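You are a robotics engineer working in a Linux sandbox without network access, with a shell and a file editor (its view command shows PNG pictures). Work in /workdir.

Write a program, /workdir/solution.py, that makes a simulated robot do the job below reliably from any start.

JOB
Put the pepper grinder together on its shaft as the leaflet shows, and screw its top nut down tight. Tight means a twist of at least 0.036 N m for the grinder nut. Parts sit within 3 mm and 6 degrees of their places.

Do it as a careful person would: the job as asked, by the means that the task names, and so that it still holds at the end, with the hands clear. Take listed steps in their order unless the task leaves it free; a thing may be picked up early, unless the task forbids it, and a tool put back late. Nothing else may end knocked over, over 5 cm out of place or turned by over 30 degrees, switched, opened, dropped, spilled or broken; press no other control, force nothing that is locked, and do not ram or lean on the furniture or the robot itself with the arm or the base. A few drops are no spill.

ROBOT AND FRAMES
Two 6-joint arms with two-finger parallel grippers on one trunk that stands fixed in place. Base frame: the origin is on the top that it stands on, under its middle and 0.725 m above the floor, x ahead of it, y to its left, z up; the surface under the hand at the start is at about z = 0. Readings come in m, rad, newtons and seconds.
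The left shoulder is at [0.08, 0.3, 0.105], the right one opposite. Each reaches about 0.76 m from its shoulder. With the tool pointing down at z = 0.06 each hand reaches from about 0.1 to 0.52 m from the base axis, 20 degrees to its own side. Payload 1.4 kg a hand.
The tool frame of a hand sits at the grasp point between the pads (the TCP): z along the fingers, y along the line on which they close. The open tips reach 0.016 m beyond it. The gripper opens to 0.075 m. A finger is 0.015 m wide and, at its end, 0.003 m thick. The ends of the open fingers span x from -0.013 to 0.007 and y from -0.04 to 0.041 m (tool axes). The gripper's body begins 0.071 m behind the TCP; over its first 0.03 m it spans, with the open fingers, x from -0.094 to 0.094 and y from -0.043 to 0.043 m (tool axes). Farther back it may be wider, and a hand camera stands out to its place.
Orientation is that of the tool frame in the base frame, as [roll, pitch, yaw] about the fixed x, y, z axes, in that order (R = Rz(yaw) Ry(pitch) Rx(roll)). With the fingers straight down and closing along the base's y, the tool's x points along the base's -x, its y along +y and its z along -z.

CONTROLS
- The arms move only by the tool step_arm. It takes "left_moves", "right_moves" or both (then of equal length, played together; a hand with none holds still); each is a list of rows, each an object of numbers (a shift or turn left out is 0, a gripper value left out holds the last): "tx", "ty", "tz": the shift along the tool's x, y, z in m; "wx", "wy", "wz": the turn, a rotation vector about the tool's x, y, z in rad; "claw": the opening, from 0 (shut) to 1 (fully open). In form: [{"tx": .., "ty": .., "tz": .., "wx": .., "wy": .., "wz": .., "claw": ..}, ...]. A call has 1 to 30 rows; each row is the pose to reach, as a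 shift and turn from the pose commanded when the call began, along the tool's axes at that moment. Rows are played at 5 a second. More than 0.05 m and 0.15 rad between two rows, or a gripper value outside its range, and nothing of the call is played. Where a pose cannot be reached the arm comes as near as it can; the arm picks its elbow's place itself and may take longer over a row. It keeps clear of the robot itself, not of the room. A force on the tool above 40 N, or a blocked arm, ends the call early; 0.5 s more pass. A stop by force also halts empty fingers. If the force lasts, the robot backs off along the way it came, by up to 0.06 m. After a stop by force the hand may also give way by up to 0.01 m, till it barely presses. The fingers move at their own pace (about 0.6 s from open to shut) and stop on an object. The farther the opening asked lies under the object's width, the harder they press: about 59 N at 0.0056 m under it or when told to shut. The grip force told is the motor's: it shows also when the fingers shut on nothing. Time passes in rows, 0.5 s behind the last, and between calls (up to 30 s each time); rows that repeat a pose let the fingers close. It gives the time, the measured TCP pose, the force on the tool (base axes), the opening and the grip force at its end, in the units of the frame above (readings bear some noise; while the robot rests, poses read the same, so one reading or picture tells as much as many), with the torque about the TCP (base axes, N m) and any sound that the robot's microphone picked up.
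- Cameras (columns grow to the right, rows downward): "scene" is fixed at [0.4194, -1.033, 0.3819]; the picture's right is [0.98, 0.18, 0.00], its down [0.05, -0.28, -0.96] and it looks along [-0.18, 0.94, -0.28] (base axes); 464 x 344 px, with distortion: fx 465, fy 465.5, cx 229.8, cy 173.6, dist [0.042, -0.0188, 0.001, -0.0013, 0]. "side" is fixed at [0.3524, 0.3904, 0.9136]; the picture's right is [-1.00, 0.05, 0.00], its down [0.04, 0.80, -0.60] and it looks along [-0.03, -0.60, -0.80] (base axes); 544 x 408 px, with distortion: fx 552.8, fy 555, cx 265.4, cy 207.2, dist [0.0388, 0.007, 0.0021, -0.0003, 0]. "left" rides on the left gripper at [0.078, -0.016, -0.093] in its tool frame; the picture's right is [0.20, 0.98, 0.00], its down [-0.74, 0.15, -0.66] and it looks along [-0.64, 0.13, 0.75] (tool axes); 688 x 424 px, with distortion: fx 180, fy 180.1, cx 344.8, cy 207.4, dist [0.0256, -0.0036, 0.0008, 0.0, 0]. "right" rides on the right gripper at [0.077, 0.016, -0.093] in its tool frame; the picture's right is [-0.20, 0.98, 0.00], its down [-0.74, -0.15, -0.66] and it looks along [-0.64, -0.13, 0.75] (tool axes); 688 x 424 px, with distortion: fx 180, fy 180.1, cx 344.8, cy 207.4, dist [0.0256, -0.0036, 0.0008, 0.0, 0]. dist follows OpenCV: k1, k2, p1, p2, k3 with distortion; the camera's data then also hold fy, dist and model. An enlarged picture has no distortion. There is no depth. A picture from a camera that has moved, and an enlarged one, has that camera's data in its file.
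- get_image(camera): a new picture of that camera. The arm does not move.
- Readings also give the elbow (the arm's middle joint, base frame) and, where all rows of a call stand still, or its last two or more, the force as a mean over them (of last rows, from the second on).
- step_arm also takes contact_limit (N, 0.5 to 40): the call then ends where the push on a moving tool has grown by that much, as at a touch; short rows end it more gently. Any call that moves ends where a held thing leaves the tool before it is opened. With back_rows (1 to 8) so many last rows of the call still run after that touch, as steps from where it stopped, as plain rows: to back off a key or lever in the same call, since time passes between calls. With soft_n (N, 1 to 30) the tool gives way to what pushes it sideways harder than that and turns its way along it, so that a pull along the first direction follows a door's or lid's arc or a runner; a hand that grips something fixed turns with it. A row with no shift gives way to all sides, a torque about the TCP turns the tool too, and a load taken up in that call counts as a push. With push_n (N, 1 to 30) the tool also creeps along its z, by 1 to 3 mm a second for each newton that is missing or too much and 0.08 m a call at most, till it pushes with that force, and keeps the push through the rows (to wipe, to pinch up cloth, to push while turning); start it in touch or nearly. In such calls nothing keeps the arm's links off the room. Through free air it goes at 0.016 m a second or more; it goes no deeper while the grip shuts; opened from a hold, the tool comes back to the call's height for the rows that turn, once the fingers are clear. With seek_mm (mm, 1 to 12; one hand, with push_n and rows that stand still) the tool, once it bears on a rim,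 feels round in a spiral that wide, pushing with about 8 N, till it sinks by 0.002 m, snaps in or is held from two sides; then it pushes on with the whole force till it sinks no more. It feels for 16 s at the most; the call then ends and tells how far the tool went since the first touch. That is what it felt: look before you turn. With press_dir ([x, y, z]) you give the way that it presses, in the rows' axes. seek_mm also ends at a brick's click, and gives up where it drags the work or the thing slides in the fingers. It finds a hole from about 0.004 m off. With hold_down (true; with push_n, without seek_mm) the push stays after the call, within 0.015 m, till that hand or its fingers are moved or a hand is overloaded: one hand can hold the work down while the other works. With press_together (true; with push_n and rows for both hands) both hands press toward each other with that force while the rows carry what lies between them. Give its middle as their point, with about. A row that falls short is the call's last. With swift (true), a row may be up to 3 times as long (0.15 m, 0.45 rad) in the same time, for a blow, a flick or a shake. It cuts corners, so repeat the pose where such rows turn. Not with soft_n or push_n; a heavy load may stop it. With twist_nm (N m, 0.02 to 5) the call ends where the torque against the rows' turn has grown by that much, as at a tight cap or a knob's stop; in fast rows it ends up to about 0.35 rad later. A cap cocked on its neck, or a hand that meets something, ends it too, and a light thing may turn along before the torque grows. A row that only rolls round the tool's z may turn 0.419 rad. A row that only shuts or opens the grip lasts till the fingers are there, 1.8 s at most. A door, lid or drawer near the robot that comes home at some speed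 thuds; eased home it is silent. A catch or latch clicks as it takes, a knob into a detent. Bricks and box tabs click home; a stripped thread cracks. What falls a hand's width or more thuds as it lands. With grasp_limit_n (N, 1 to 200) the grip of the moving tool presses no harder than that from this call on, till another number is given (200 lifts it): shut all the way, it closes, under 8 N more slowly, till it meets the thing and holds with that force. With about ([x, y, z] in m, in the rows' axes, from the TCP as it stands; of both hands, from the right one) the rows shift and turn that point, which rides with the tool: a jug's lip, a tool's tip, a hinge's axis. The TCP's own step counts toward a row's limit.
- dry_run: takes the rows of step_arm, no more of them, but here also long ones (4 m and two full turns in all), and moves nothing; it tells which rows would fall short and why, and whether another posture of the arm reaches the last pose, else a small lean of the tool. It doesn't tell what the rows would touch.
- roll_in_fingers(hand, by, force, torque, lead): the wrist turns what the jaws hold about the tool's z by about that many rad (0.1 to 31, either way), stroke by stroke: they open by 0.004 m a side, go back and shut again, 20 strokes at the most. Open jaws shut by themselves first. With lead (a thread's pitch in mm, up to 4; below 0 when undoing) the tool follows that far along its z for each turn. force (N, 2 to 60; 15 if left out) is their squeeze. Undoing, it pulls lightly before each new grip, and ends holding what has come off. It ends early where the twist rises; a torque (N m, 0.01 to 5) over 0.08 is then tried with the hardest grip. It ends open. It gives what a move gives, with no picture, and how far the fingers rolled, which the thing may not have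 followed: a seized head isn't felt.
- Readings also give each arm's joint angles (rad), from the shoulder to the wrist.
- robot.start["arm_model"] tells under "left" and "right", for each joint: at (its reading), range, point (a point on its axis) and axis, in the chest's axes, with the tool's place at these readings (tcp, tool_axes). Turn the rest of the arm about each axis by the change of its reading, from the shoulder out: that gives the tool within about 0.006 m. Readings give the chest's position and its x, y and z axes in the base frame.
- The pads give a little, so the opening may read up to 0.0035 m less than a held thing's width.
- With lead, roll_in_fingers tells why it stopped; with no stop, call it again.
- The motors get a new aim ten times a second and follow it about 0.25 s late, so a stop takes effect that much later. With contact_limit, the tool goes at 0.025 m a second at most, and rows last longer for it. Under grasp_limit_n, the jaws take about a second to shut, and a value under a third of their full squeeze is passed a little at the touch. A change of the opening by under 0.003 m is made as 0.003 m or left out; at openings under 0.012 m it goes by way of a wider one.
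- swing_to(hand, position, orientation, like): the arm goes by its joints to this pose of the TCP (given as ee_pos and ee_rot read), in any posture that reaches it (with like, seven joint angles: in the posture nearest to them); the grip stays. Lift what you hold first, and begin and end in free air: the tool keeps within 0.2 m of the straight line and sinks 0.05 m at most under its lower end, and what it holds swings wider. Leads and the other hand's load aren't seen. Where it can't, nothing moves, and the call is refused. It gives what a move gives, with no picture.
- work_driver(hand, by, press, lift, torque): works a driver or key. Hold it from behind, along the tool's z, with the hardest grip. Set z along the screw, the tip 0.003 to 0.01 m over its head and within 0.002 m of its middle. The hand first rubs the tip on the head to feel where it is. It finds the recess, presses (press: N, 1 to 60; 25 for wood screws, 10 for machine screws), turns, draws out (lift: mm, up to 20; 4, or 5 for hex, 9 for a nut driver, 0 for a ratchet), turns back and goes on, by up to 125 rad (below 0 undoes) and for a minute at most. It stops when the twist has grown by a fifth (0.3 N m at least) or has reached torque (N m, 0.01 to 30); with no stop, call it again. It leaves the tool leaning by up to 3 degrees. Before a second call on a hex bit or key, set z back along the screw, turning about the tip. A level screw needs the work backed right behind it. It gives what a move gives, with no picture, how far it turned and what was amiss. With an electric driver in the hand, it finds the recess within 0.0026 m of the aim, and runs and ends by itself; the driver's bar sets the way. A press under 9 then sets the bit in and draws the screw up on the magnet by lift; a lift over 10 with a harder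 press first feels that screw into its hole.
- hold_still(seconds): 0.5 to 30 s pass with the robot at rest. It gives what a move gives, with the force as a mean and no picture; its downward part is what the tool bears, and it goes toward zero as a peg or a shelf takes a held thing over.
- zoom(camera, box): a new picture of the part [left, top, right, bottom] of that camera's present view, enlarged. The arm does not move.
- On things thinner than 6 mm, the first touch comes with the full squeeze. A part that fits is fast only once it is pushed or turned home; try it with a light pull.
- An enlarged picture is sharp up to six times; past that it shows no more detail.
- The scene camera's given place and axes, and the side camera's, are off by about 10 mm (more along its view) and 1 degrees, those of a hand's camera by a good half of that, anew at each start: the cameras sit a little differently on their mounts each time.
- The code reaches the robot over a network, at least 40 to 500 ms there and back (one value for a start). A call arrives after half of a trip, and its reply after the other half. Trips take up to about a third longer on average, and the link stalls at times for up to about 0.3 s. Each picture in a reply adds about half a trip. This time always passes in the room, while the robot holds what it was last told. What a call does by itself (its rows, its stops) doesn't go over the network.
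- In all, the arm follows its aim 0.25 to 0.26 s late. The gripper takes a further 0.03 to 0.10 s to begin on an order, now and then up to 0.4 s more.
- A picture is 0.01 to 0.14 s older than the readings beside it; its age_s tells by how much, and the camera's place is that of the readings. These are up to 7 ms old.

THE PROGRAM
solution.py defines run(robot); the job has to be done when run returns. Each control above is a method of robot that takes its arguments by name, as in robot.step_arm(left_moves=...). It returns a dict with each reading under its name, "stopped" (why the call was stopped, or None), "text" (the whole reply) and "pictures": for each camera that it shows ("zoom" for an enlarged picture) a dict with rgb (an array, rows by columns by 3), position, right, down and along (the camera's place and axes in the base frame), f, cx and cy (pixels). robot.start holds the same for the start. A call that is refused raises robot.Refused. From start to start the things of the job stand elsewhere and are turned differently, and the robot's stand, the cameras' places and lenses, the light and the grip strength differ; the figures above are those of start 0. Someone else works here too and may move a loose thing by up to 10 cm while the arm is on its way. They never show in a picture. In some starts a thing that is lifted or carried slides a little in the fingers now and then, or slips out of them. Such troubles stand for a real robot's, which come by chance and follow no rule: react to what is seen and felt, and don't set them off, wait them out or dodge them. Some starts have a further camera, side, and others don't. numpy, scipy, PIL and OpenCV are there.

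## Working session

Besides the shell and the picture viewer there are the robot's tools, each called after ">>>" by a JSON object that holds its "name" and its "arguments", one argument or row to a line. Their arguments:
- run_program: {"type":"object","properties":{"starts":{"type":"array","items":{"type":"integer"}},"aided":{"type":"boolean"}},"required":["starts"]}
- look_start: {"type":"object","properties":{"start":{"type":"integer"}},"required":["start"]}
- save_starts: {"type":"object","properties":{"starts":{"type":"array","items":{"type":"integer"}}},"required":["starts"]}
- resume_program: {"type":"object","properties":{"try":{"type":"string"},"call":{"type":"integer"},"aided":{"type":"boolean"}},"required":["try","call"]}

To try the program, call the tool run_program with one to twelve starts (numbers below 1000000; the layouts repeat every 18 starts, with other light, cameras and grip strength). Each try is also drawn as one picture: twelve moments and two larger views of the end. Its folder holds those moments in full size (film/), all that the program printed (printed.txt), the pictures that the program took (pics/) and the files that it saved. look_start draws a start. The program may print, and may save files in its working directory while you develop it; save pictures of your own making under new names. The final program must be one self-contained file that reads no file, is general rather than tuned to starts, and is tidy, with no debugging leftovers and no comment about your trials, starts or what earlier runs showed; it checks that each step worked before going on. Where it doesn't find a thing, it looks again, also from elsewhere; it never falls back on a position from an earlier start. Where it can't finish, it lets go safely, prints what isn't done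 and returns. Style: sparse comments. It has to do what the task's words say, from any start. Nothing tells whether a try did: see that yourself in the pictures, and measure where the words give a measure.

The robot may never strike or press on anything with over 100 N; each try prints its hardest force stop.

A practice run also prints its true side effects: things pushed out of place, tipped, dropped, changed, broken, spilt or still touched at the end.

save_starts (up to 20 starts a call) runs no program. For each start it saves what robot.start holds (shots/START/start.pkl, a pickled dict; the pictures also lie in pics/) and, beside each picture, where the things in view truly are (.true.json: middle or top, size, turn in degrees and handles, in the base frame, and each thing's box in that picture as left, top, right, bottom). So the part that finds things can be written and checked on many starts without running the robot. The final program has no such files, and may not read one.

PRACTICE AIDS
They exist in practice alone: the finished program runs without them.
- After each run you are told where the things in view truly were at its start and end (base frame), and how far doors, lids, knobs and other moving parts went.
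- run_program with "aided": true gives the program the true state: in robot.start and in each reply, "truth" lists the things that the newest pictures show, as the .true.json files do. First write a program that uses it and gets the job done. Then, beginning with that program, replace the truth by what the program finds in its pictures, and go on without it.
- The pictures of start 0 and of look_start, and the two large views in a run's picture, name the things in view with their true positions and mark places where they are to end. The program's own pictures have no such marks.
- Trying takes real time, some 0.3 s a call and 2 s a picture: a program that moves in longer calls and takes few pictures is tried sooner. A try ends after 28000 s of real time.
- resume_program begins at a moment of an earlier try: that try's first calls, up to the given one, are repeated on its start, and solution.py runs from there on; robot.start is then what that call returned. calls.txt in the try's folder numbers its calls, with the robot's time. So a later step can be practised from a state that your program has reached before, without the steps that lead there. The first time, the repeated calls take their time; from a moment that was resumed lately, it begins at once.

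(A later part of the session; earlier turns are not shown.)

```bash
cd /workdir/dev/src && cat h_plan.py
```

```text
TURNS = np.arange(24) * 15 * DEG
LEANS = np.arange(-24, 24) * 7.5 * DEG
TIPPINGS = np.arange(-3, 4)
FAIR = 0.15


def holds(name, turns=TURNS[:, None], leans=LEANS):
    """Tool poses that pinch a part, in its frame, by turn about its axis and lean toward it."""
    R = hand_poses(turns, leans)
    return pose(R, (HELD_AT[name] - SHAPES[name].height / 2) * UP - R @ PINCH)


def backed(T, distance):
    return T @ pose(p=[0, 0, -distance])


def opening(name):
    return min(2 * SHAPES[name].radius + 0.015, OPENING)


def standoff(name):
    return SHAPES[name].bound + 0.025


def rate(space, path):
    """How good each series of tool poses is (first axis: the series' steps); 0 if it can't be done."""
    shape, path = path.shape[1:-2], path.reshape(len(path), -1, 4, 4)
    q = space.arm.joints_for(path)
    score = np.minimum(space.arm.slack(q).min(0) - 0.06, 0.3) / 0.3
    score[np.abs(np.diff(q, axis=0)).max((0, 2), initial=0) > 1.0] = 0
    for step in q:
        good = score > 0
        if good.any():
            score[good] = np.minimum(score[good], space.clearance(step[good], snug=8) / 0.02)
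    return np.maximum(score, 0).reshape(shape)


class Planner:
    """Chooses grips. A part that can't be mounted from where it lies is set down on the board and taken anew."""

    def __init__(self, scene, name):
        self.scene, self.name, self.shape = scene, name, SHAPES[name]
        self.arms, self.setbacks = scene.arms, 0

    def varied(self, score):
        """After setbacks, other choices get their turn."""
        return score * self.scene.random.uniform(1 - min(0.15 * self.setbacks, 0.6), 1, np.shape(score))

    def rate_tools(self, arm, tools, part):
        """Scores for coming to these tool poses with open fingers and lifting from there."""
        back, score = standoff(self.name), np.zeros(tools.shape[:-2])
        sound = (np.abs(tools[..., 2, 1]) < 0.55) & (tools[..., 2, 2] < -0.2)
        tools = tools[sound]
        space = self.scene.space(arm, opening(self.name), without=self.name)
        space.bodies.append((part, 0))
        if len(tools):
            path = np.array([tools, backed(tools, back / 2), backed(tools, back), shifted(tools, 0.04 * UP)])
            score[sound] = rate(space, path) * (1 - 0.3 * np.abs(tools[:, 2, 1]))
        return score

    def rate_grasps(self, arm, T):
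        return self.rate_tools(arm, T @ holds(self.name), Estimate(T, None, self.shape))

    def rate_mounts(self, arm, grips):
        """Scores for threading the part with these tool poses in its frame, and how far it has to slide alone."""
        scene, name = self.scene, self.name
        space = scene.space(arm, opening(name), without=name)
        top, leans = SHAFT.height - SEAT[name], np.arctan2(grips[..., 2, 0], grips[..., 2, 2]) % (2 * np.pi) - np.pi
        sound = np.abs(leans - 33 * DEG) < 21 * DEG
        best, slide = np.zeros(grips.shape[:-2]), np.zeros(grips.shape[:-2])
        grips = grips[sound]
        for lift in (0.012, 0.007, 0.002, 0.0)[:3 if name == "guide" else 4] * bool(len(grips)):
            low = scene.seat(name, lift) @ grips
            path = np.array([low, scene.seat(name, (lift + top) / 2) @ grips, scene.seat(name, top + 0.025) @ grips,
                             backed(low, self.shape.radius + 0.03)])
            score = np.zeros_like(best)
            score[sound] = rate(space, path) * (1 - 12 * lift) * (1 - ((leans[sound] - 35 * DEG) / (24 * DEG)) ** 2)
            slide[score > best], best = lift, np.maximum(best, score)
        return best, slide

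    def free_places(self, count):
        """Places on the board, far from everything and from each other."""
        scene = self.scene
        points = apply(scene.board.T, grid(np.arange(-9, 10) * 0.02, np.arange(-5, 6) * 0.022, BOARD_TOP)).reshape(-1, 3)
        room = np.min([np.linalg.norm((points - part.at)[:, :2], axis=1) - part.shape.bound * (0.7, 1)[part is not scene.foot]
                       for part in scene.standing(self.name)], 0)
        out = np.linalg.norm(points - scene.arms[0].foot, axis=1)
        score, places = np.minimum(room - self.shape.bound - 0.015, 0.05) * (1.3 - np.abs(out - 0.3)), []
        while len(places) < count and score.max() > 0:
            places.append(points[score.argmax()])
            score = score * np.minimum(np.linalg.norm(points - places[-1], axis=1) / 0.1, 1)
        return places

    def rests(self, stage):
        """Poses to set the part down in: upright, or, a stage farther from the shaft, lying."""
        axes = [UP] if stage == 0 else [heading(a) for a in TURNS[::2]]
        return [pose(level_frame(axis), place + depth_of(self.shape, axis) * UP)
                for place in self.free_places((14, 5)[stage]) for axis in axes]

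    def stages(self):
        """For no, one and two regrasps: what a grip is worth by arm and lean, and the rests that it goes by."""
        worth = np.array([self.rate_mounts(arm, holds(self.name))[0].max(0) for arm in self.arms])
        yield worth, []
        for stage in range(2):
            before, rests = worth, []
            for T in self.rests(stage):
                takes = np.array([self.rate_grasps(arm, T).max(0) for arm in self.arms])
                onward = 0.6 * np.minimum(takes, before).max()
                puts = np.max([np.roll(takes, k, 1) * (1 - 0.04 * k * k) for k in TIPPINGS], 0)
                worth = np.maximum(worth, np.minimum(0.6 * puts, onward))
                rests += [(onward, T)] * int(onward > 0)
            yield worth, rests

    def choose_grasp(self, arms):
        """The score of the best grasp of the loose part, its arm, and its tool pose in the part's frame."""
        self.arms, part = arms, self.scene.loose[self.name]
        ends = [part.T, part.T @ pose(about(0, np.pi))][:1 + (self.name in ALIKE_ENDS)]
        grasps = self.varied(np.array([[self.rate_grasps(arm, T) for arm in arms] for T in ends]))
        for worth, _ in self.stages():
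            score = np.minimum(grasps, worth[:, None]) + 0.1 * grasps * worth[:, None]
            if score.max() > FAIR or not grasps.any():
                break
        end, k, turn, lean = np.unravel_index(score.argmax(), score.shape)
        part.T = ends[end]
        return score.max(), arms[k], holds(self.name)[turn, lean]

    def choose_regrip(self, arms):
        """Likewise for the part on the shaft."""
        part, grips = self.scene.mounted()[self.name], holds(self.name)
        score = self.varied(np.array([np.minimum(self.rate_tools(arm, part.T @ grips, part), self.rate_mounts(arm, grips)[0])
                                      for arm in arms]))
        k, turn, lean = np.unravel_index(score.argmax(), score.shape)
        return score.max(), arms[k], grips[turn, lean]

    def choose_mount(self, arm):
        """The score of the best way to thread the held part, the tool's pose in its frame, and its slide."""
        grips = pose(about(2, np.arange(72) * 5 * DEG)) @ inv(arm.load.T)
        score, slide = self.rate_mounts(arm, grips)
        nearby = range(20) if self.name == "nut" else range(-6, 7)
        best = ndimage.minimum_filter1d(score, 3, mode="wrap") + 0.4 * np.mean([np.roll(score, k) for k in nearby], 0)
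        k = self.varied(best * (score > 0)).argmax()
        return score[k], grips[k], slide[k]

    def choose_rest(self, arm):
        """The pose to let the held part go in: resting on the board, or tipped so that it falls to rest."""
        closing = arm.load.T[1, :3] * [1, 1, 0]
        spin = pose(about(2, np.arctan2(closing[0], closing[1])))
        best = (0, None)
        for _, rests in self.stages():
            for onward, T in rests:
                turned = T @ pose(about(2, TURNS if T[2, 2] > 0.5 else np.array([0, np.pi])))[:, None]
                tipped = turned @ pose(about(1, TIPPINGS * 7.5 * DEG)) @ spin
                for P in tipped.reshape(-1, 4, 4):
                    P[2, 3] = BOARD_TOP + depth_of(self.shape, P[:3, 2])
                score = self.rate_tools(arm, tipped @ inv(arm.load.T), Estimate(T, None, self.shape))
                score = self.varied(score * (1 - 0.04 * TIPPINGS ** 2))
                value = min(0.6 * score.max(), onward) + 0.1 * score.max() * onward
                if value > best[0]:
                    best = (value, tipped.reshape(-1, 4, 4)[score.argmax()])
            if best[0] > FAIR / 2:
                break
        return best[1]
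```

```bash
cd /workdir/dev/src && cat i_job.py; cat ../xrun.py
```

```text
# The lifts above its seat at which a part on its way down has to find an opening; the first is the shaft's tip.
GATES = dict(cone=(0.122,), ring=(0.122, 0.019), barrel=(0.122, 0.017, 0.0), guide=(0.0564, 0.0093),
             collar=(0.0406,), head=(0.0406, 0.0246, 0.0158), nut=(0.0095,))
PECKS = np.array([(0, 0), (0, 0), (-1.2, 0), (1.2, 0), (0, 0), (0, 1.2), (0, -1.2), (-2.4, 0), (2.4, 0)]) * MM
THREAD_START = 0.0071
NUT_OPENING = 0.028
CARRY_GRIP, TURN_GRIP = 35, 10


class Job:
    """Does, step by step, whatever is due by what has been seen."""

    def __init__(self, robot):
        self.scene = Scene(robot)
        self.planners = {name: Planner(self.scene, name) for name in ORDER}
        self.todo = list(ORDER)
        self.overlooked = []
        self.gripped = 0.0

    @property
    def arm(self):
        return self.scene.arm

    def step(self):
        scene, name = self.scene, self.todo[0]
        lost = [n for n in scene.missing() if n in ("foot", name) or n not in self.overlooked]
        if lost:
            self.overlooked.append(lost[0])
            scene.find(lost[0], thorough=lost[0] in ("foot", name))
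        elif self.arm.load:
            self.place(name)
        elif name in scene.loose:
            self.pick(name, scene.loose[name], self.planners[name].choose_grasp)
            self.move(shifted(self.arm.tool, 0.04 * UP))
            scene.see_load(scene.picture(around(self.arm.held, 0.008)))
        elif name == "nut":
            self.screw()
        else:
            self.check(name)

    def move(self, T, speed=0.015, exact=False):
        if self.arm.move(T, speed, rest=1):
            raise Trouble("the arm was stopped")
        if exact:
            self.arm.settle(T)
        self.feel_load()

    def feel_load(self):
        if self.arm.load and self.arm.width < self.gripped - 0.005:
            raise Trouble("the part has slipped out of the fingers")

    # --- taking and setting down

    def choose(self, name, chooser):
        """The grip that the chooser likes, with the working arm if that will do, else with either."""
        scene = self.scene
        score, arm, grip = chooser([scene.arm])
        if score < FAIR:
            scene.use(scene.other(scene.arm))
            scene.park()
            score, arm, grip = chooser(scene.arms)
        if score <= 0:
            if name in scene.loose:
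                scene.forget(name, scene.loose[name].at)
            raise Trouble(f"there is no way to grip the {name}")
        scene.use(arm)
        return grip

    def track(self, name, part, doubt):
        """Measures a part's pose from where the hand is; forgets the part if it is gone."""
        scene, seen = self.scene, part.copy()
        view = scene.picture(around(part, 0.008))
        if follow(view, seen, spread(doubt, doubt, doubt / 2, [1.5 * DEG] * 3), scene.standing(name)) < 0.35:
            if name in scene.loose:
                scene.forget(name, part.at)
            raise Trouble(f"the {name} is not where it was")
        part.T = seen.T

    def reach_for(self, name, part, grip, width):
        """Brings the open fingers round a part, looking at it on the way."""
        scene, arm = self.scene, self.arm
        arm.set_claw(width)
        scene.travel(backed(part.T @ grip, standoff(name)))
        scene.look()
        self.track(name, part, 0.003)
        self.move(part.T @ grip, 0.012)
        self.track(name, part, 0.0015)
        arm.settle(part.T @ grip)

    def close_on(self, name, force):
        arm = self.arm
        arm.set_claw(0, grasp_limit_n=force)
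        if abs(arm.width - 2 * SHAPES[name].radius + 0.0012) > 0.0035:
            raise Trouble(f"the fingers have not closed on the {name}")
        self.gripped = arm.width

    def pick(self, name, part, chooser):
        grip = self.choose(name, chooser)
        self.reach_for(name, part, grip, opening(name))
        self.close_on(name, CARRY_GRIP)
        self.arm.load = Estimate(inv(self.arm.tool) @ part.T, None, part.shape)
        self.scene.loose.pop(name, None)
        self.scene.stack.pop(name, None)

    def let_go(self, name):
        """Opens the fingers and draws them back."""
        arm = self.arm
        arm.set_claw(opening(name))
        arm.load = None
        arm.play([arm.q], rest=1)
        self.move(backed(arm.tool, standoff(name) + 0.005))

    def set_down(self, name):
        scene, arm = self.scene, self.arm
        rest = self.planners[name].choose_rest(arm)
        if rest is None:
            raise Trouble(f"there is no place to set the {name} down")
        scene.travel(shifted(rest, 0.035 * UP) @ inv(arm.load.T))
        scene.look()
        scene.see_load(scene.picture(around(arm.held, 0.008)))
        held = arm.held
        self.move(shifted(arm.tool, np.r_[rest[:2, 3], BOARD_TOP + depth_of(held.shape, held.axis)] - held.at), 0.008, True)
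        scene.forget(name, arm.held.at)
        self.let_go(name)

    # --- threading on the shaft

    def place(self, name):
        score, grip, slide = self.planners[name].choose_mount(self.arm)
        if score < 0.03:
            return self.set_down(name)
        self.scene.travel(self.scene.seat(name, GATES[name][0] + 0.022) @ grip)
        self.feel_load()
        self.scene.look()
        self.watch()
        self.lower(name, slide)

    def aim(self, name, lift, aside=0.0):
        """The tool pose, with the present heading, that holds the part's underside so high above its seat."""
        held, under = self.arm.held, -SHAPES[name].height / 2 * UP
        R = held.T[:3, :3]
        if angle(held.axis, UP) > DEG:
            R = turn_between(held.axis, UP) @ R
        return pose(R, apply(self.scene.seat(name, lift), under) + aside - R @ under) @ inv(self.arm.load.T)

    def steer(self, name, lift, aside=0.0):
        for k in range(6):
            T = self.aim(name, lift, aside)
            if np.abs(offset(T, self.arm.tool) / ([0.4 * MM, 0.4 * MM, 0.8 * MM] + [DEG] * 3)).max() < 1:
                break
            self.move(T, 0.01)

    def lift(self, name):
        return self.arm.held.at[2] - self.scene.seat(name)[2, 3]

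    def watch(self):
        """Measures the held part and the foot from one posture."""
        scene, held = self.scene, self.arm.held
        view = scene.picture(np.r_[around(held, 0.006), [held.at - (held.shape.height / 2 + 0.03) * UP]])
        scene.see_load(view)
        if not scene.see_foot(view):
            scene.forget("foot", scene.foot.at * [1, 1, 0])
            raise Trouble("the foot is not where it was")

    def line_up(self, name, lift, aside):
        for _ in range(3):
            self.steer(name, lift, aside)
            self.watch()
            if np.linalg.norm(offset(self.arm.tool, self.aim(name, lift, aside))[:3]) < 1.5 * MM:
                break
        self.steer(name, lift, aside)

    def pass_gate(self, name, gate, slide):
        """Lowers the part through an opening; where it catches, lifts it and tries a little to the side."""
        arm, low = self.arm, max(gate - 0.0045, slide)
        enough = gate - 1.4 * MM if name == "nut" else low + 2 * MM
        for peck in PECKS[:3 if name == "guide" and gate < GATES[name][0] else None]:
            ahead = unit(arm.camera().axis * [1, 1, 0])
            aside = peck[0] * ahead + peck[1] * np.cross(UP, ahead)
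            self.line_up(name, gate + 0.002, aside)
            self.move(self.aim(name, low, aside), 0.002)
            if self.lift(name) > enough - 0.8 * MM:
                self.watch()
            if self.lift(name) < enough:
                return
            self.move(shifted(arm.tool, (gate + 0.004 - low) * UP), 0.004)
        raise Trouble(f"the {name} does not go down")

    def lower(self, name, slide):
        """Takes the held part down the shaft and lets it go there."""
        scene, arm = self.scene, self.arm
        for gate in GATES[name]:
            if gate < self.lift(name) + 0.002:
                self.pass_gate(name, gate, slide)
        if name == "nut":
            self.orbit(arm.tool, arm.held.at, -1, 0.002)
        else:
            self.move(self.aim(name, slide), 0.01)
            self.steer(name, slide)
        self.feel_load()
        scene.stack[name] = inv(scene.foot.T) @ scene.seat(name, THREAD_START * (name == "nut"))
        self.let_go(name)

    def measure(self, name):
        """How far a part on the shaft is above its seat, beside it and aslant."""
        scene, lifts = self.scene, [0] + [gate for gate in GATES[name] if 0 < gate < 0.03]
        middle = Estimate(scene.seat(name, max(lifts) / 2), None, SHAPES[name])
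        for attempt in range(3):
            there = np.linalg.norm(self.arm.tool[:3, 3] - middle.at) < 0.12
            if attempt or not there:
                scene.approach(middle.at, middle.shape.bound, [self.arm.camera().at], 0.4)
            scene.look()
            if not scene.see_foot():
                scene.forget("foot", scene.foot.at * [1, 1, 0])
                raise Trouble("the foot is not where it was")
            view = scene.picture(around(middle, 0.006 + max(lifts) / 2))
            parts = [Estimate(scene.seat(name, lift), None, middle.shape) for lift in lifts]
            shares = [follow(view, part, spread(0.0015, 0.0015, 0.003, [3 * DEG] * 3), scene.standing(name)) for part in parts]
            if max(shares) > 0.4:
                part = parts[np.argmax(shares)]
                scene.stack[name] = inv(scene.foot.T) @ pose(turn_between(UP, part.axis), part.at)
                off = part.at - scene.seat(name)[:3, 3]
                return off[2], np.linalg.norm(off[:2]), angle(part.axis, UP)
        scene.forget(name, scene.foot.at * [1, 1, 0])
        raise Trouble(f"the {name} is not on the shaft")

    def check(self, name):
        """Ticks off a part that sits at its place; else takes it again and seats it."""
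        planner = self.planners[name]
        above, beside, aslant = self.measure(name)
        if above < 1.7 * MM and aslant < 4 * DEG and (name != "barrel" or beside < (1.5 + 0.4 * planner.setbacks) * MM):
            self.todo.remove(name)
            return
        planner.setbacks += 1
        if name == "guide" and planner.setbacks % 2:
            self.todo.insert(0, "barrel")
            name, planner = "barrel", self.planners["barrel"]
        self.pick(name, self.scene.mounted()[name], planner.choose_regrip)
        self.move(shifted(self.arm.tool, 0.003 * UP))
        self.lower(name, planner.rate_mounts(self.arm, inv(self.arm.load.T)[None])[1][0])

    # --- the nut

    def orbit(self, T, centre, sense, press=0.0):
        """Turns from this tool pose about the upright through centre, as far as the arm can. Returns the angle."""
        arm, turns = self.arm, np.arange(1, 30) * 0.1
        path = pose(about(2, sense * turns), centre - press * UP) @ pose(p=-centre) @ T
        score = rate(self.scene.space(arm, NUT_OPENING, without="nut"), path[None])
        good = np.flatnonzero(score[:np.argmin(np.r_[score > 0.05, False])] > 0.4)
        count = good[-1] + 1 if len(good) else 0
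        if count and arm.play(arm.joints_for(path[:count]), rest=1):
            raise Trouble("the arm was stopped at the nut")
        return 0.1 * count

    def screw(self):
        """Runs the nut down stroke by stroke and tightens it."""
        scene = self.scene
        self.measure("nut")
        nut = scene.mounted()["nut"]
        nut.T = pose(p=nut.at)
        grip = self.choose("nut", self.planners["nut"].choose_regrip)
        arm, lean = self.arm, angle(grip[:3, 2], -UP)
        self.reach_for("nut", nut, grip, NUT_OPENING)
        history, turned, firm = [], 0.0, 0

        def square():
            closing = arm.tool[:3, 1]
            return pose(p=nut.at) @ holds("nut", np.arctan2(-closing[0], closing[1]), lean)

        while firm < 2:
            self.orbit(square(), nut.at, 1)
            history.append((turned, self.see_nut(nut)))
            before = [height for at, height in history if at < turned - 6]
            stalled = bool(before) and before[-1] - history[-1][1] < 0.4 * MM
            if stalled and history[-1][1] > 1.5 * MM or turned > 80:
                raise Trouble("the nut does not run down its thread")
            firm += bool(firm or stalled)
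            arm.settle(square(), 0.7 * MM, 2)
            self.close_on("nut", TURN_GRIP)
            stroke = self.orbit(arm.tool, nut.at, -1, 0.006 if firm else 0.0018)
            arm.set_claw(NUT_OPENING)
            if stroke < 0.3:
                raise Trouble("the arm has no room to turn the nut")
            turned += stroke
        self.move(square())
        self.let_go("nut")
        self.todo.remove("nut")

    def see_nut(self, nut):
        """Follows the nut and the stack under it. Returns the nut's height above its seat on the head."""
        scene, head = self.scene, self.scene.mounted()["head"]
        view = scene.picture(np.r_[around(nut, 0.008), around(head, 0.002)])
        before = nut.at
        if follow(view, nut, spread(0.003, 0.003, 0.001, [0.5 * DEG] * 3), [head]) < 0.35:
            raise Trouble("the nut is not where it was")
        nut.T = pose(p=nut.at)
        scene.foot.T = shifted(scene.foot.T, (nut.at - scene.foot.at) * [1, 1, 0])
        head = scene.mounted()["head"]
        follow(view, head, spread([0.001] * 3, [DEG] * 3), [nut])
        scene.stack["nut"] = inv(scene.foot.T) @ nut.T
        return nut.at[2] - head.at[2] - (nut.shape.height + head.shape.height) / 2

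    # --- setbacks and the end

    def recover(self):
        """Frees the hand, unless it holds a part in the open."""
        scene, arm, name = self.scene, self.arm, self.todo[0]
        arm.play([arm.q], rest=2)
        pinch = apply(arm.tool, PINCH)
        axis = scene.last_seen.get("foot", np.zeros(3)) if scene.foot is None else scene.foot.at
        at_shaft = np.linalg.norm((pinch - axis)[:2]) < 0.02
        if arm.load:
            threaded = at_shaft and arm.held.at[2] - arm.load.shape.height / 2 < BOARD_TOP + SHAFT.height - MM
            if arm.width > self.gripped - 0.005 and not threaded:
                return
            if at_shaft:
                scene.stack[name] = pose(p=[0, 0, SEAT[name] + (SHAPES[name].height - SHAFT.height) / 2])
            else:
                scene.forget(name, pinch * [1, 1, 0])
        if arm.load or at_shaft or pinch[2] < 0.065:
            self.let_go(name)

    def finish(self):
        """Sets down what is still held and takes the hand away."""
        if self.arm.load:
            self.set_down(self.todo[0])
        self.arm.set_claw(OPENING)
        self.scene.park()


def run(robot):
    job, setbacks = Job(robot), 0
    try:
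        job.scene.begin()
        for _ in range(120):
            if not job.todo or job.planners[job.todo[0]].setbacks > 9:
                break
            try:
                job.step()
            except (Trouble, robot.Refused) as trouble:
                print(f"Setback: {trouble}")
                job.planners[job.todo[0]].setbacks += 1
                job.recover()
        job.finish()
    except (Trouble, robot.Refused) as trouble:
        print(f"Stopped: {trouble}")
    print("Not done: " + ", ".join(job.todo) if job.todo else "The grinder is put together and its nut is tight.")


# ---- dev only: logging, state pickles, resume
import io, os
_SH={id(v):('S',k) for k,v in SHAPES.items()}; _SH.update({id(globals()[k]):('G',k) for k in ('BOARD','SHEET','LEAFLET','DISC','SHAFT','POST','PALM')})
class _P(pickle.Pickler):
    def persistent_id(s,o):
        if isinstance(o,Spy): return ('R','')
        if isinstance(o,View): return ('V','')
        if isinstance(o,(Job,Scene,Planner,Arm,Estimate)) and 0: return None
        if isinstance(o,type) and o.__name__ in ('Job','Scene','Planner','Arm','Estimate','Balls'): return ('G',o.__name__)
        return _SH.get(id(o))
def load_job(f,robot):
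    class U(pickle.Unpickler):
        def persistent_load(s,p): return {'R':lambda:robot,'V':lambda:None,'S':lambda:SHAPES[p[1]],'G':lambda:globals()[p[1]]}[p[0]]()
    job=U(open(f,'rb')).load(); job.scene.views=[]; return job
def dump_job(job,f):
    lens=[a.lens for a in job.scene.arms]
    for a in job.scene.arms: a.lens=dict(a.lens,rgb=np.zeros(a.lens['rgb'].shape[:2]+(0,),np.uint8))
    try: _P(open(f,'wb')).dump(job)
    finally:
        for a,l in zip(job.scene.arms,lens): a.lens=l
CTX=dict(job=None,robot=None,t0=time.time(),depth=0)
def tr(name):
    t=CTX['robot'].truth.get(NAMES[name])
    return '%s y%s t%s'%(t['centre'],t.get('yaw'),t.get('tilt')) if t else '-'
def mine(name):
    r=CTX['robot']
    if 'grinder board' not in r.truth or NAMES[name] not in r.truth: return np.full(3,np.nan)
    return apply(to_mine(r.truth,CTX['job'].scene.board),r.truth[NAMES[name]]['centre'])
def wrap(cls,fn,after=None,before=None):
    f=getattr(cls,fn)
    def g(s,*a,**k):
        ctx=before(s,*a,**k) if before else None
        r=f(s,*a,**k)
        if after: after(s,r,ctx,*a,**k)
        return r
    setattr(cls,fn,g)
def L(*a): log('%4d'%CTX['robot'].n,*a)
_follow=follow; _support=support; LAST={}
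def follow(view,body,cov,others=()):
    s=_follow(view,body,cov,others); LAST['share']=s; LAST.setdefault('shares',[]).append(round(s,2))
    if OVERLAYS or .25<s<.45: overlay(view,[body],'o_%04d_%s_%02d'%(CTX['robot'].n,([k for k,v in SHAPES.items() if v is body.shape]+['stack'])[0],s*100),others)
    return s
def support(view,body,others=()):
    r=_support(view,body,others)
    if body.shape is SHAPES['foot']: LAST.setdefault('foot',[]).append('%.2f/%d'%r); LAST['fv']=(view,body,others)
    if body.shape is BOARD: LAST['board']='%.2f/%d'%r
    return r
_recognise=recognise
def recognise(v,b,n,*a):
    r=_recognise(v,b,n,*a); LAST.setdefault('rec',{})[n]=r[1]; return r
def event(kind,**k):
    r=CTX['robot']; dump_job(CTX['job'],'ev_%04d.pkl'%r.n); r.keep.setdefault('events',[]).append(dict(kind=kind,call=r.n,**k))
def close_event():
    r=CTX['robot']; r.keep['events'][-1]['truth']=dict(r.truth)
OVERLAYS=False; RESUME=None
def _step(s):
    r=CTX['robot']; CTX['job']=s; dump_job(s,'state_%04d.pkl'%r.n); LAST.clear(); r.tag=NAMES[s.todo[0]] if s.arm.load or s.todo[0] in s.scene.loose and not s.scene.missing() else ''
    L('== step',s.todo[0],s.arm.side,'load' if s.arm.load else '','missing',s.scene.missing(),'clock %.0f real %.0f cpu %.0f'%(r.last['clock'],time.time()-CTX['t0'],time.process_time()))
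wrap(Job,'step',before=_step)
def _insp(s,r,c,name,point):
    new=[n for n in c if n not in s.missing()]
    for n in new:
        e=s.foot if n=='foot' else s.loose[n]; L('  found',n,e.at*1e3,'tilt %.0f'%(angle(e.axis,UP)/DEG),'err',(e.at-mine(n))*1e3,'| truth',tr(n),'share %.2f'%(LAST['rec'][n] if n!='foot' else LAST['share']))
    if not new: L('  nothing for',name,point*1e3,'truth at',mine(name)*1e3)
wrap(Scene,'inspect',_insp,lambda s,*a:s.missing())
def _look(s,r,c):
    d=offset(s.arm.camera_at(s.arm.q),c)
    if np.linalg.norm(d[:3])>.003 or np.linalg.norm(d[3:])>.6*DEG or float(LAST['board'][:4])<.5: L('  look',LAST['board'],d*[1e3,1e3,1e3,57,57,57])
wrap(Scene,'look',_look,lambda s:s.arm.camera_at(s.arm.q))
wrap(Job,'choose',lambda s,g,c,*a:L('  grip',s.arm.side,'lean %.0f'%((np.arctan2(g[2,0],g[2,2])%(2*np.pi)-np.pi)/DEG)))
wrap(Planner,'choose_mount',lambda s,r,c,arm:L('  mount score %.2f lean %.0f slide %.0f'%(r[0],(np.arctan2(r[1][2,0],r[1][2,2])%(2*np.pi)-np.pi)/DEG,r[2]*1e3)))
wrap(Planner,'choose_rest',lambda s,r,c,arm:L('  rest',None if r is None else (r[:3,3]*1e3,r[:3,2])))
wrap(Job,'track',lambda s,r,c,n,p,d:(close_event(),L('  track',n,'%.2f'%LAST['share'],'moved',np.round((p.at-c)*1e3,1),'err',np.round((p.at-mine(n))*1e3,1))),lambda s,n,p,d:(event('track',name=n,T=p.T,doubt=d),p.at.copy())[1])
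wrap(Job,'close_on',lambda s,r,c,n,f:L('  closed %.1f'%(s.arm.width*1e3),'%.0f N'%s.arm.squeeze) if f>15 else 0)
def _sl(s,r,c,v):
    LAST['load']='load %s d%s %.1fdeg'%(LAST['shares'],np.round((s.arm.load.at-c[:3,3])*1e3,1),angle(s.arm.load.axis,c[:3,2])/DEG)
    if not LAST.get('watching'): L('  ',LAST['load'])
wrap(Scene,'see_load',_sl,lambda s,v:(LAST.update(shares=[]),s.arm.load.T.copy())[1])
def _sf(s,r,c,*a):
    LAST['seen']='foot %s d%s cam%s'%(' '.join(LAST['foot']),np.round((s.foot.at-c[0])[:2]*1e3,1),np.round((s.arm.camera_at(s.arm.q)-c[1])[:3,3]*1e3,1))
    if not LAST.get('watching'): L('  ',LAST['seen'])
    if OVERLAYS: overlay(LAST['fv'][0],[s.foot],'o_%04d_foot'%CTX['robot'].n,LAST['fv'][2])
wrap(Scene,'see_foot',_sf,lambda s,*a:(LAST.update(foot=[]),(s.foot.at.copy(),s.arm.camera_at(s.arm.q)))[1])
def _w(s,r,c):
    close_event(); LAST['watching']=0; n=s.todo[0]; off=(s.arm.held.at-s.scene.seat(n)[:3,3])*1e3; a,b=(CTX['robot'].truth.get(NAMES[k],{}).get('centre',[np.nan]*3) for k in (n,'foot'))
    L('  watch',np.round(off,1),'true',np.round((np.array(a)-b)*1e3-[0,0,(s.scene.seat(n)[2,3]-s.scene.foot.at[2])*1e3],0),'tilt',np.round(s.arm.held.axis[:2]/DEG,1),CTX['robot'].truth.get(NAMES[n],{}).get('tilt'),LAST['load'],LAST['seen'])
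wrap(Job,'watch',_w,lambda s:(event('watch'),LAST.update(watching=1)))
def _mv(s,r,c,T,speed=.015,exact=False):
    if speed<=.002 or (exact and s.arm.load and np.linalg.norm(offset(s.arm.tool,T)[:3])>.001): L('  probe' if speed<=.002 else '  exact','off',np.round(offset(s.arm.tool,T)[:3]*1e3,1),np.round(offset(s.arm.tool,T)[3:]/DEG,1),'lift %.1f'%(s.lift(s.todo[0])*1e3),'F',CTX['robot'].last[s.arm.side+'_force'])
wrap(Job,'move',_mv)
wrap(Job,'measure',lambda s,r,c,n:close_event() or L('  measure',n,'above %.1f beside %.1f aslant %.1f'%(r[0]*1e3,r[1]*1e3,r[2]/DEG),LAST['shares'],'| truth',tr(n),'foot',tr('foot')),lambda s,n:(event('measure',name=n),LAST.update(shares=[])))
wrap(Job,'see_nut',lambda s,r,c,n:L('  nut gap %.2f z %.2f'%(r*1e3,n.at[2]*1e3),LAST['shares'],'| truth',tr('nut'),'foot',tr('foot')),lambda s,n:LAST.update(shares=[]))
wrap(Job,'recover',before=lambda s:(L('!! recover',traceback.format_exc().strip().split('\n')[-1],'width %.1f'%(s.arm.width*1e3),'shares',LAST.get('shares'),LAST.get('foot'),'| truth',tr(s.todo[0])),log('      ',' | '.join(l for l in CTX['robot'].lastmove.split('\n') if not l.startswith(s.scene.other(s.arm).side) and not l.startswith('chest'))[:500]),LAST.update(watching=0)))
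_run=run; _Job=Job
def run(robot):
    robot=Spy(robot); CTX['robot']=robot
    if RESUME:
        job=load_job(RESUME,robot); robot.n=int(RESUME[-8:-4]); job.scene.begin=lambda:None
        def begin_once(): del job.scene.begin
        job.scene.begin=begin_once
        globals()['Job']=lambda r:job
    try: _run(robot)
    finally: L('end real %.0f cpu %.0f'%(time.time()-CTX['t0'],time.process_time())); robot.save()
```

```bash
cd /workdir && wc -l runs/019_*/log.txt && sed -n 150,230p runs/019_start11/log.txt | cut -c1-260
```

```text
   300 runs/019_start0/log.txt
   260 runs/019_start10/log.txt
   339 runs/019_start11/log.txt
   245 runs/019_start2/log.txt
   257 runs/019_start4/log.txt
   322 runs/019_start5/log.txt
  1723 total
 500   watch [-1.6 -0.6 27.9] true [ 5.  1. 26.] tilt [-0.  0.] 0 load [0.65] d[ 0.1  0.1 -0.1] 0.2deg foot 0.57/54 0.53/14 0.58/52 0.61/14 d[-0.5  0.4] cam[0.5 0.  1.9]
 502   probe off [1.4 1.8 4.1] [ 0.5 -0.7 -0.1] lift 24.3 F [0.4, -0.1, 4.5]
 504   watch [ 0.6  1.2 23.4] true [ 6.  3. 23.] tilt [-0.2 -0.3] 1 load [0.63] d[ 0.2  0.  -0.1] 0.5deg foot 0.59/48 0.22/8 0.61/48 0.21/8 d[-1.7  0. ] cam[ 0.  -0.  -0.9]
 513   watch [-0.2  0.8 26.4] true [ 6.  3. 25.] tilt [1.1 0.2] 0 load [0.61] d[ 0.3  0.1 -0.3] 0.5deg foot 0.56/50 0.50/13 0.59/46 0.48/12 d[2.3 0.3] cam[-0.1  0.2  0. ]
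 517   watch [ 0.2  0.8 27.5] true [ 7.  3. 25.] tilt [-1.9 -0.2] 1 load [0.66] d[-0.8 -0.2  0.7] 1.7deg foot 0.56/35 0.56/15 0.63/32 0.62/14 d[ 2.7 -0.2] cam[-0.6  0.  -0.5]
 521   watch [ 0.3  0.8 26.7] true [ 8.  3. 24.] tilt [ 0.4 -0.2] 1 load [0.62] d[ 0.7  0.2 -0.6] 1.4deg foot 0.50/45 0.36/17 0.56/43 0.51/14 d[ 0.6 -0.6] cam[-0.7 -0.  -1. ]
   MOVED 524 shaft guide [0.327, -0.048, 0.101] [0.332, -0.044, 0.103] 7
   MOVED 524 drive collar [0.328, -0.048, 0.117] [0.333, -0.044, 0.118] 7
 524   probe off [4.6 4.2 6.4] [ 1.2 -1.3 -0.3] lift 26.7 F [-0.5, 0.7, 4.3]
 526   watch [-0.8  2.1 20.6] true [11.  5. 24.] tilt [-1.8 -1.2] 1 load [0.64] d[-0.6 -0.2  0.5] 1.1deg foot 0.14/19 0.14/21 0.51/37 0.00/0 d[8.1 2.4] cam[-0.7 -0.3 -6.1]
 534   watch [ 4.7  0.2 19.1] true [12.  3. 22.] tilt [-1.   0.1] 1 load [0.62] d[-0.4 -0.1  0.4] 0.5deg foot 0.48/52 0.00/0 0.41/31 0.03/4 d[-1.7  0.1] cam[ 1.3 -0.2  0.2]
 539   watch [ 3.7  1.7 20.6] true [10.  3. 23.] tilt [1.1 0.1] 2 load [0.65] d[ 0.5  0.1 -0.5] 1.0deg foot 0.40/61 0.00/0 0.37/50 0.09/7 d[-2.4 -0.8] cam[2.  0.8 2.1]
 546   watch [ 3.8  1.3 23.9] true [ 8.  2. 23.] tilt [-1.8 -0.7] 1 load [0.63] d[-0.3  0.   0.2] 0.2deg foot 0.38/37 0.41/10 0.56/33 0.28/11 d[-3.8 -1.1] cam[-0.5  0.3  3.3]
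 553   probe off [3.6 2.5 4.9] [ 1.1 -1.1 -0.2] lift 16.4 F [-2.9, -1.4, 19.0]
 555   watch [ 2.6  1.  24.5] true [ 9.  3. 23.] tilt [4.3 0.1] 5 load [0.4, 0.64] d[-0.6  0.   0.1] 7.2deg foot 0.42/34 0.53/16 0.48/31 0.54/16 d[1.6 2.4] cam[0.  0.9 5.7]
 562   watch [ 2.2  0.8 23. ] true [ 9.  3. 22.] tilt [2.5 1.2] 7 load [0.64] d[-0.9 -0.2 -0.9] 4.2deg foot 0.51/17 0.75/17 0.52/16 0.81/17 d[-2.2 -0.2] cam[0.3 0.9 1.6]
 570   watch [ 6.2  2.  21.2] true [ 7.  2. 22.] tilt [12.3  3.4] 17 load [0.38, 0.54, 0.4, 0.36, 0.55, 0.53, 0.5, 0.36] d[-1.7 -0.1 -0.5] 13.2deg foot 0.57/14 0.64/22 0.65/14 0.66/18 d[-5.2 -2.1] cam[0.5 0.  2.6]
   MOVED 571 grinder barrel [0.328, -0.046, 0.064] [0.322, -0.049, 0.066] 5
   MOVED 571 shaft guide [0.328, -0.047, 0.1] [0.318, -0.051, 0.102] 5
   MOVED 571 drive collar [0.328, -0.047, 0.116] [0.317, -0.053, 0.118] 5
   MOVED 571 grinder foot [0.327, -0.047, 0.08] [0.32, -0.051, 0.082] 5
   MOVED 572 shaft guide [0.318, -0.051, 0.102] [0.324, -0.048, 0.101] 1
   MOVED 572 drive collar [0.317, -0.053, 0.118] [0.324, -0.049, 0.117] 1
 576   watch [ 5.3  2.  23.2] true [ 5.  2. 23.] tilt [8.5 2.1] 7 load [0.53, 0.53, 0.4, 0.53, 0.56, 0.38, 0.31, 0.43] d[-1.   0.2 -0.3] 9.4deg foot 0.33/8 0.64/24 0.26/9 0.66/24 d[-2.9 -1. ] cam[2.3 1.2 3.9]
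   MOVED 577 shaft guide [0.324, -0.048, 0.1] [0.317, -0.052, 0.102] 6
   MOVED 577 drive collar [0.324, -0.048, 0.116] [0.316, -0.053, 0.118] 6
   MOVED 577 grinder foot [0.324, -0.048, 0.08] [0.318, -0.051, 0.082] 6
 583   probe off [-1.1  0.4  2.6] [ 0.7 -0.3  0.1] lift 14.0 F [3.5, 2.0, 15.4]
 585   watch [ 8.6  2.8 21.6] true [ 4.  2. 22.] tilt [22.1  7.1] 22 load [0.3, 0.42, 0.39, 0.42, 0.67] d[-4.7 -0.1  1.3] 24.0deg foot 0.67/11 0.79/31 d[-3.9 -0.9] cam[3.9 1.3 2.9]
   MOVED 587 grinding ring [0.323, -0.046, 0.035] [0.319, -0.049, 0.039] 9
   MOVED 587 grinder barrel [0.321, -0.047, 0.064] [0.316, -0.052, 0.067] 9
   MOVED 587 shaft guide [0.32, -0.048, 0.101] [0.311, -0.056, 0.103] 9
   MOVED 587 drive collar [0.319, -0.049, 0.117] [0.309, -0.057, 0.119] 9
   MOVED 587 grinder foot [0.321, -0.048, 0.081] [0.313, -0.054, 0.083] 9
   STOP 587 stopped in row 6 (right hand): the force on the tool passed its limit at 138 N (the readings are from after th
 587 !! recover <run_path>.Trouble: the arm was stopped width 49.2 shares [0.3, 0.42, 0.39, 0.42, 0.67] ['0.67/11', '0.79/31'] | truth [0.306, -0.06, 0.148] y36.0 t15
       clock: 591.5 | right_ee_pos: [0.2881, -0.0612, 0.1386] | right_ee_rot: [0.045, 1.419, 0.403] | right_force: [1.2, 0.8, 5.9] | right_wrist_torque: [-0.27, 0.49, 0.07] | right_width: 0.0492 | right_finger_force: 29.7 | right_joint angles: [1.206, -0.031, 
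   MOVED 589 grinding cone [0.319, -0.05, 0.04] [0.323, -0.048, 0.036] 0
   MOVED 589 grinding ring [0.32, -0.049, 0.039] [0.324, -0.047, 0.035] 0
   MOVED 589 grinder barrel [0.316, -0.052, 0.067] [0.324, -0.047, 0.064] 0
   MOVED 589 shaft guide [0.311, -0.056, 0.103] [0.323, -0.048, 0.1] 0
   MOVED 589 drive collar [0.309, -0.057, 0.119] [0.323, -0.049, 0.116] 0
   MOVED 589 grinder foot [0.314, -0.054, 0.083] [0.323, -0.048, 0.08] 0
 591 == step head right  missing [] clock 597 real 1229 cpu 74
 592   look 0.00/0 [0. 0. 0. 0. 0. 0.]
 593    foot 0.00/0 0.00/0 d[0. 0.] cam[0. 0. 0.]
 593 !! recover <run_path>.Trouble: the foot is not where it was width 67.3 shares [] ['0.00/0', '0.00/0'] | truth [0.323, -0.049, 0.124] y41.0 t0
       clock: 597.0 | right_ee_pos: [0.2662, -0.0694, 0.1371] | right_ee_rot: [0.171, 1.429, 0.536] | right_force: [3.9, 3.2, 1.5] | right_wrist_torque: [0.03, -0.07, 0.03] | right_width: 0.0673 | right_finger_force: 0.0 | right_joint angles: [1.3, -0.101, 0.0
 594 == step head right  missing ['foot'] clock 599 real 1236 cpu 75
 597   look 0.79/161 [ 0.26  3.38 -5.97 -0.36  1.24  0.22]
 599   look 0.77/153 [-0.56 -0.34  1.71 -0.23  0.95  0.2 ]
 601   look 0.73/197 [-0.15  0.81 -1.7  -0.16  0.77 -0.16]
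 605   look 0.78/167 [ 0.86 -0.04  1.24 -0.14  0.57 -0.2 ]
 606   found foot [317.11 -48.31  80.  ] tilt 0 err [-2.25  0.54 -0.  ] | truth [0.323, -0.048, 0.08] y-89.0 t0 share 0.51
 606 == step head right  missing [] clock 617 real 1256 cpu 78
 608   look 0.85/169 [-0.59  0.1  -1.17 -0.15  0.56 -0.22]
 609    foot 0.58/33 0.59/31 d[ 1.5 -2.2] cam[-0.1  0.3  1.4]
 610   measure head above 1.5 beside 1.2 aslant 3.1 [0.74, 0.26, 0.62] | truth [0.323, -0.049, 0.124] y41.0 t0 foot [0.323, -0.048, 0.08] y-89.0 t0
 610 == step nut right  missing [] clock 622 real 1262 cpu 78
 610   grip right lean 38
 616   track nut 0.71 moved [-0.9  0.3 -0.1] err [-0.1  0.9 -0.9]
 618   track nut 0.67 moved [ 1.5 -0.8  0.2] err [ 1.4  0.1 -0.7]
 623   closed 17.1 30 N
 625    load [0.62] d[-1.5  1.4 -0.5] 0.4deg
 625 == step nut right load missing [] clock 641 real 1284 cpu 79
 625   mount score 0.96 lean 38 slide 2
 629   look 0.85/185 [-0.71  0.5  -2.18 -0.26  0.57 -0.12]
 631   watch [ 0.5 -1.6 27.6] true [ 0. -2. 27.] tilt [0.3 0.1] 0 load [0.73] d[ 0.2  0.  -0.4] 0.5deg foot 0.68/106 0.55/73 d[0.2 1.5] cam[-0.4  0.1  1.5]
 638   watch [-0.4 -0.9 11.7] true [ 0. -1. 11.] tilt [ 0.3 -0.1] 1 load [0.76] d[-0. -0.  0.] 0.0deg foot 0.71/147 0.42/45 d[0.2 0.3] cam[-0.1 -0.4  0.2]
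 643   probe off [-0.  -0.7  2.3] [ 0.2 -0.  -0. ] lift 7.4 F [1.5, -0.5, 5.7]
 645   watch [-0.3 -0.1  6.7] true [1. 0. 7.] tilt [-0.1  0.2] 0 load [0.75] d[ 0.  0. -0.] 0.8deg foot 0.73/142 0.30/12 d[ 0.5 -0.3] cam[ 0.1  0.2 -1. ]
 649 == step nut right  missing [] clock 669 real 1355 cpu 80
 651    foot 0.48/218 0.73/207 d[-2.2  2.6] cam[-0.3 -0.3 -0.2]
 652   measure nut above 6.7 beside 0.5 aslant 0.3 [0.71, 0.71] | truth [0.322, -0.046, 0.153] y-60.0 t0 foot [0.322, -0.046, 0.08] y-93.0 t0
 652   grip right lean 38
 657   track nut 0.66 moved [ 0.1 -1.  -0.4] err [-1.5 -0.4 -0. ]
 659   track nut 0.64 moved [ 1.7 -1.3  0. ] err [ 0.1 -1.7  0. ]
 665   nut gap 5.29 z 153.60 [0.74, 0.59] | truth [0.322, -0.046, 0.153] y-60.0 t0 foot [0.322, -0.046, 0.08] y-93.0 t0
 672   nut gap 4.31 z 153.38 [0.74, 0.67] | truth [0.322, -0.046, 0.153] y165.0 t0 foot [0.322, -0.046, 0.08] y-93.0 t0
 679   nut gap 3.98 z 152.90 [0.75, 0.7] | truth [0.323, -0.046, 0.152] y27.0 t0 foot [0.323, -0.046, 0.08] y-93.0 t0
 685   nut gap 3.56 z 152.56 [0.73, 0.72] | truth [0.323, -0.046, 0.152] y-110.0 t0 foot [0.323, -0.046, 0.08] y-93.0 t0
```

```bash
cd /workdir && cat dev/xjob.py dev/pic.py dev/build.sh; ls runs/019_start11 | grep -v -e '^ev_' -e '^state_' | head -50
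```

```text
# ---- dev only
import pickle, time, traceback
from PIL import Image
NAMES={'cone':'grinding cone','ring':'grinding ring','barrel':'grinder barrel','guide':'shaft guide','collar':'drive collar','head':'grinder head','nut':'grinder nut','foot':'grinder foot'}
np.set_printoptions(precision=2,suppress=True,linewidth=200)
LOG=open('log.txt','w')
def log(*a): print(*a,file=LOG,flush=True)
class Spy:
    def __init__(s,robot):
        s.r=robot; s.start=robot.start; s.Refused=robot.Refused; s.truth={t['name']:t for t in robot.start.get('truth',[])}; s.n=0; s.tag=''; s.last=robot.start; s.keep={}; s.lastmove=''
    def __getattr__(s,name):
        f=getattr(s.r,name)
        def g(**kw):
            r=f(**kw); s.n+=1
            for t in r.get('truth') or []:
                o=s.truth.get(t['name'])
                if o and np.linalg.norm(np.subtract(o['centre'],t['centre']))>.006 and t['name']!=s.tag: log('   MOVED',s.n,t['name'],o['centre'],t['centre'],t.get('tilt'))
                s.truth[t['name']]=t
            if name=='step_arm': s.lastmove=r['text']
            if 'clock' in r: s.last=r
            if r.get('stopped'): log('   STOP',s.n,r['stopped'][:110])
            if 'sound' in r.get('text',''): log('   SOUND',s.n,[l for l in r['text'].split('\n') if 'sound' in l])
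            return r
        return g
    def save(s): pickle.dump(dict(truth=s.truth,**s.keep),open('data.pkl','wb'))
def pack(v):
    pk=lambda e:(e.T,(e.shape.centres,e.shape.radii) if isinstance(e.shape,Balls) else None)
    return dict(jpg=cv2.imencode('.png',v.rgb)[1],f=v.f,c=v.c,bulge=v.bulge,T=v.camera.T,cov=v.camera.cov,riders=[(r.T,(r.shape.pieces[1].corners[:,1].min()+.0002)*2) for r in v.riders],blockers=[pk(b) for b in v.blockers])
def unpack(d):
    v=View(dict(rgb=cv2.imdecode(d['jpg'],1),f=d['f'][0],fy=d['f'][1],cx=d['c'][0]+.5,cy=d['c'][1]+.5),Estimate(d['T'],d['cov']),[Estimate(T,None,Balls(*b) if b else SHEET) for T,b in d['blockers']],[Estimate(T,None,gripper_shape(w,.0006)) for T,w in d['riders']])
    v.bulge=d['bulge']; return v
def overlay(view,bodies,name,others=()):
    im=view.rgb.copy()
    for b in bodies:
        P,u,n=view.outline(b,(*bodies,*others),gap=6)
        if len(P)<2: continue
        s,c=view.find_edges(u,n,2,b.shape is BOARD)
        for p,ss,cc in zip(u,s,c): cv2.circle(im,tuple(np.round(p*8).astype(int)),8,(0,0,255) if cc>.3 and abs(ss)<1.2 else (255,0,0),-1,cv2.LINE_AA,3)
    Image.fromarray(im[::-1,::-1]).save(name+'.jpg',quality=88)
def to_mine(truth,board):
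    b=truth['grinder board']; B=pose(about(2,b['yaw']*DEG),b['centre'][:2]+[0])
    if board.T[:3,0]@B[:3,0]<0: B=B@pose(about(2,np.pi))
    return board.T@inv(B)
def fixed_zoom(robot,cam,P,k=6):
    p=robot.start['pictures'].get(cam)
    if p is None: return
    u=View(p,Estimate(camera_pose(p))).project(np.array(P)); size=np.array(p['rgb'].shape[1::-1]); h=size/k/2; u=np.clip(u,h,size-h)
    r=robot.zoom(camera=cam,box=[int(round(x)) for x in np.r_[u-h,u+h]]); Image.fromarray(r['pictures']['zoom']['rgb']).save(f'f_{robot.n:03d}_{robot.tag}_{cam}.jpg')
import sys,glob,os
def pics(run):
    calls=[int(l.split()[0]) for l in open(run+'/calls.txt') if l.split()[-1] in('zoom','get_image')]
    files=sorted((f for f in glob.glob(run+'/pics/*.png') if not os.path.basename(f).startswith('000_')),key=lambda f:int(os.path.basename(f).split('_')[0]))
    return dict(zip(calls[len(calls)-len(files):],files))
if __name__=='__main__':
    P=pics('runs/'+sys.argv[1]); print(' '.join(P[min(P,key=lambda c:abs(c-int(x)))] for x in sys.argv[2:]))
#!/bin/bash
# usage: build.sh [extra files appended]
cd /workdir; cat dev/src/*.py > dev/sol.py; cat dev/sol.py "$@" > solution.py
calls.txt
data.pkl
film
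film.png
log.txt
o_0097_cone_30.jpg
o_0097_cone_38.jpg
o_0369_head_32.jpg
o_0369_head_37.jpg
o_0369_head_38.jpg
o_0554_head_39.jpg
o_0569_head_36.jpg
o_0569_head_38.jpg
o_0569_head_39.jpg
o_0575_head_30.jpg
o_0575_head_38.jpg
o_0575_head_39.jpg
o_0575_head_43.jpg
o_0584_head_29.jpg
o_0584_head_38.jpg
o_0584_head_41.jpg
o_0584_head_42.jpg
o_0610_head_25.jpg
pics
printed.txt
solution.py
```

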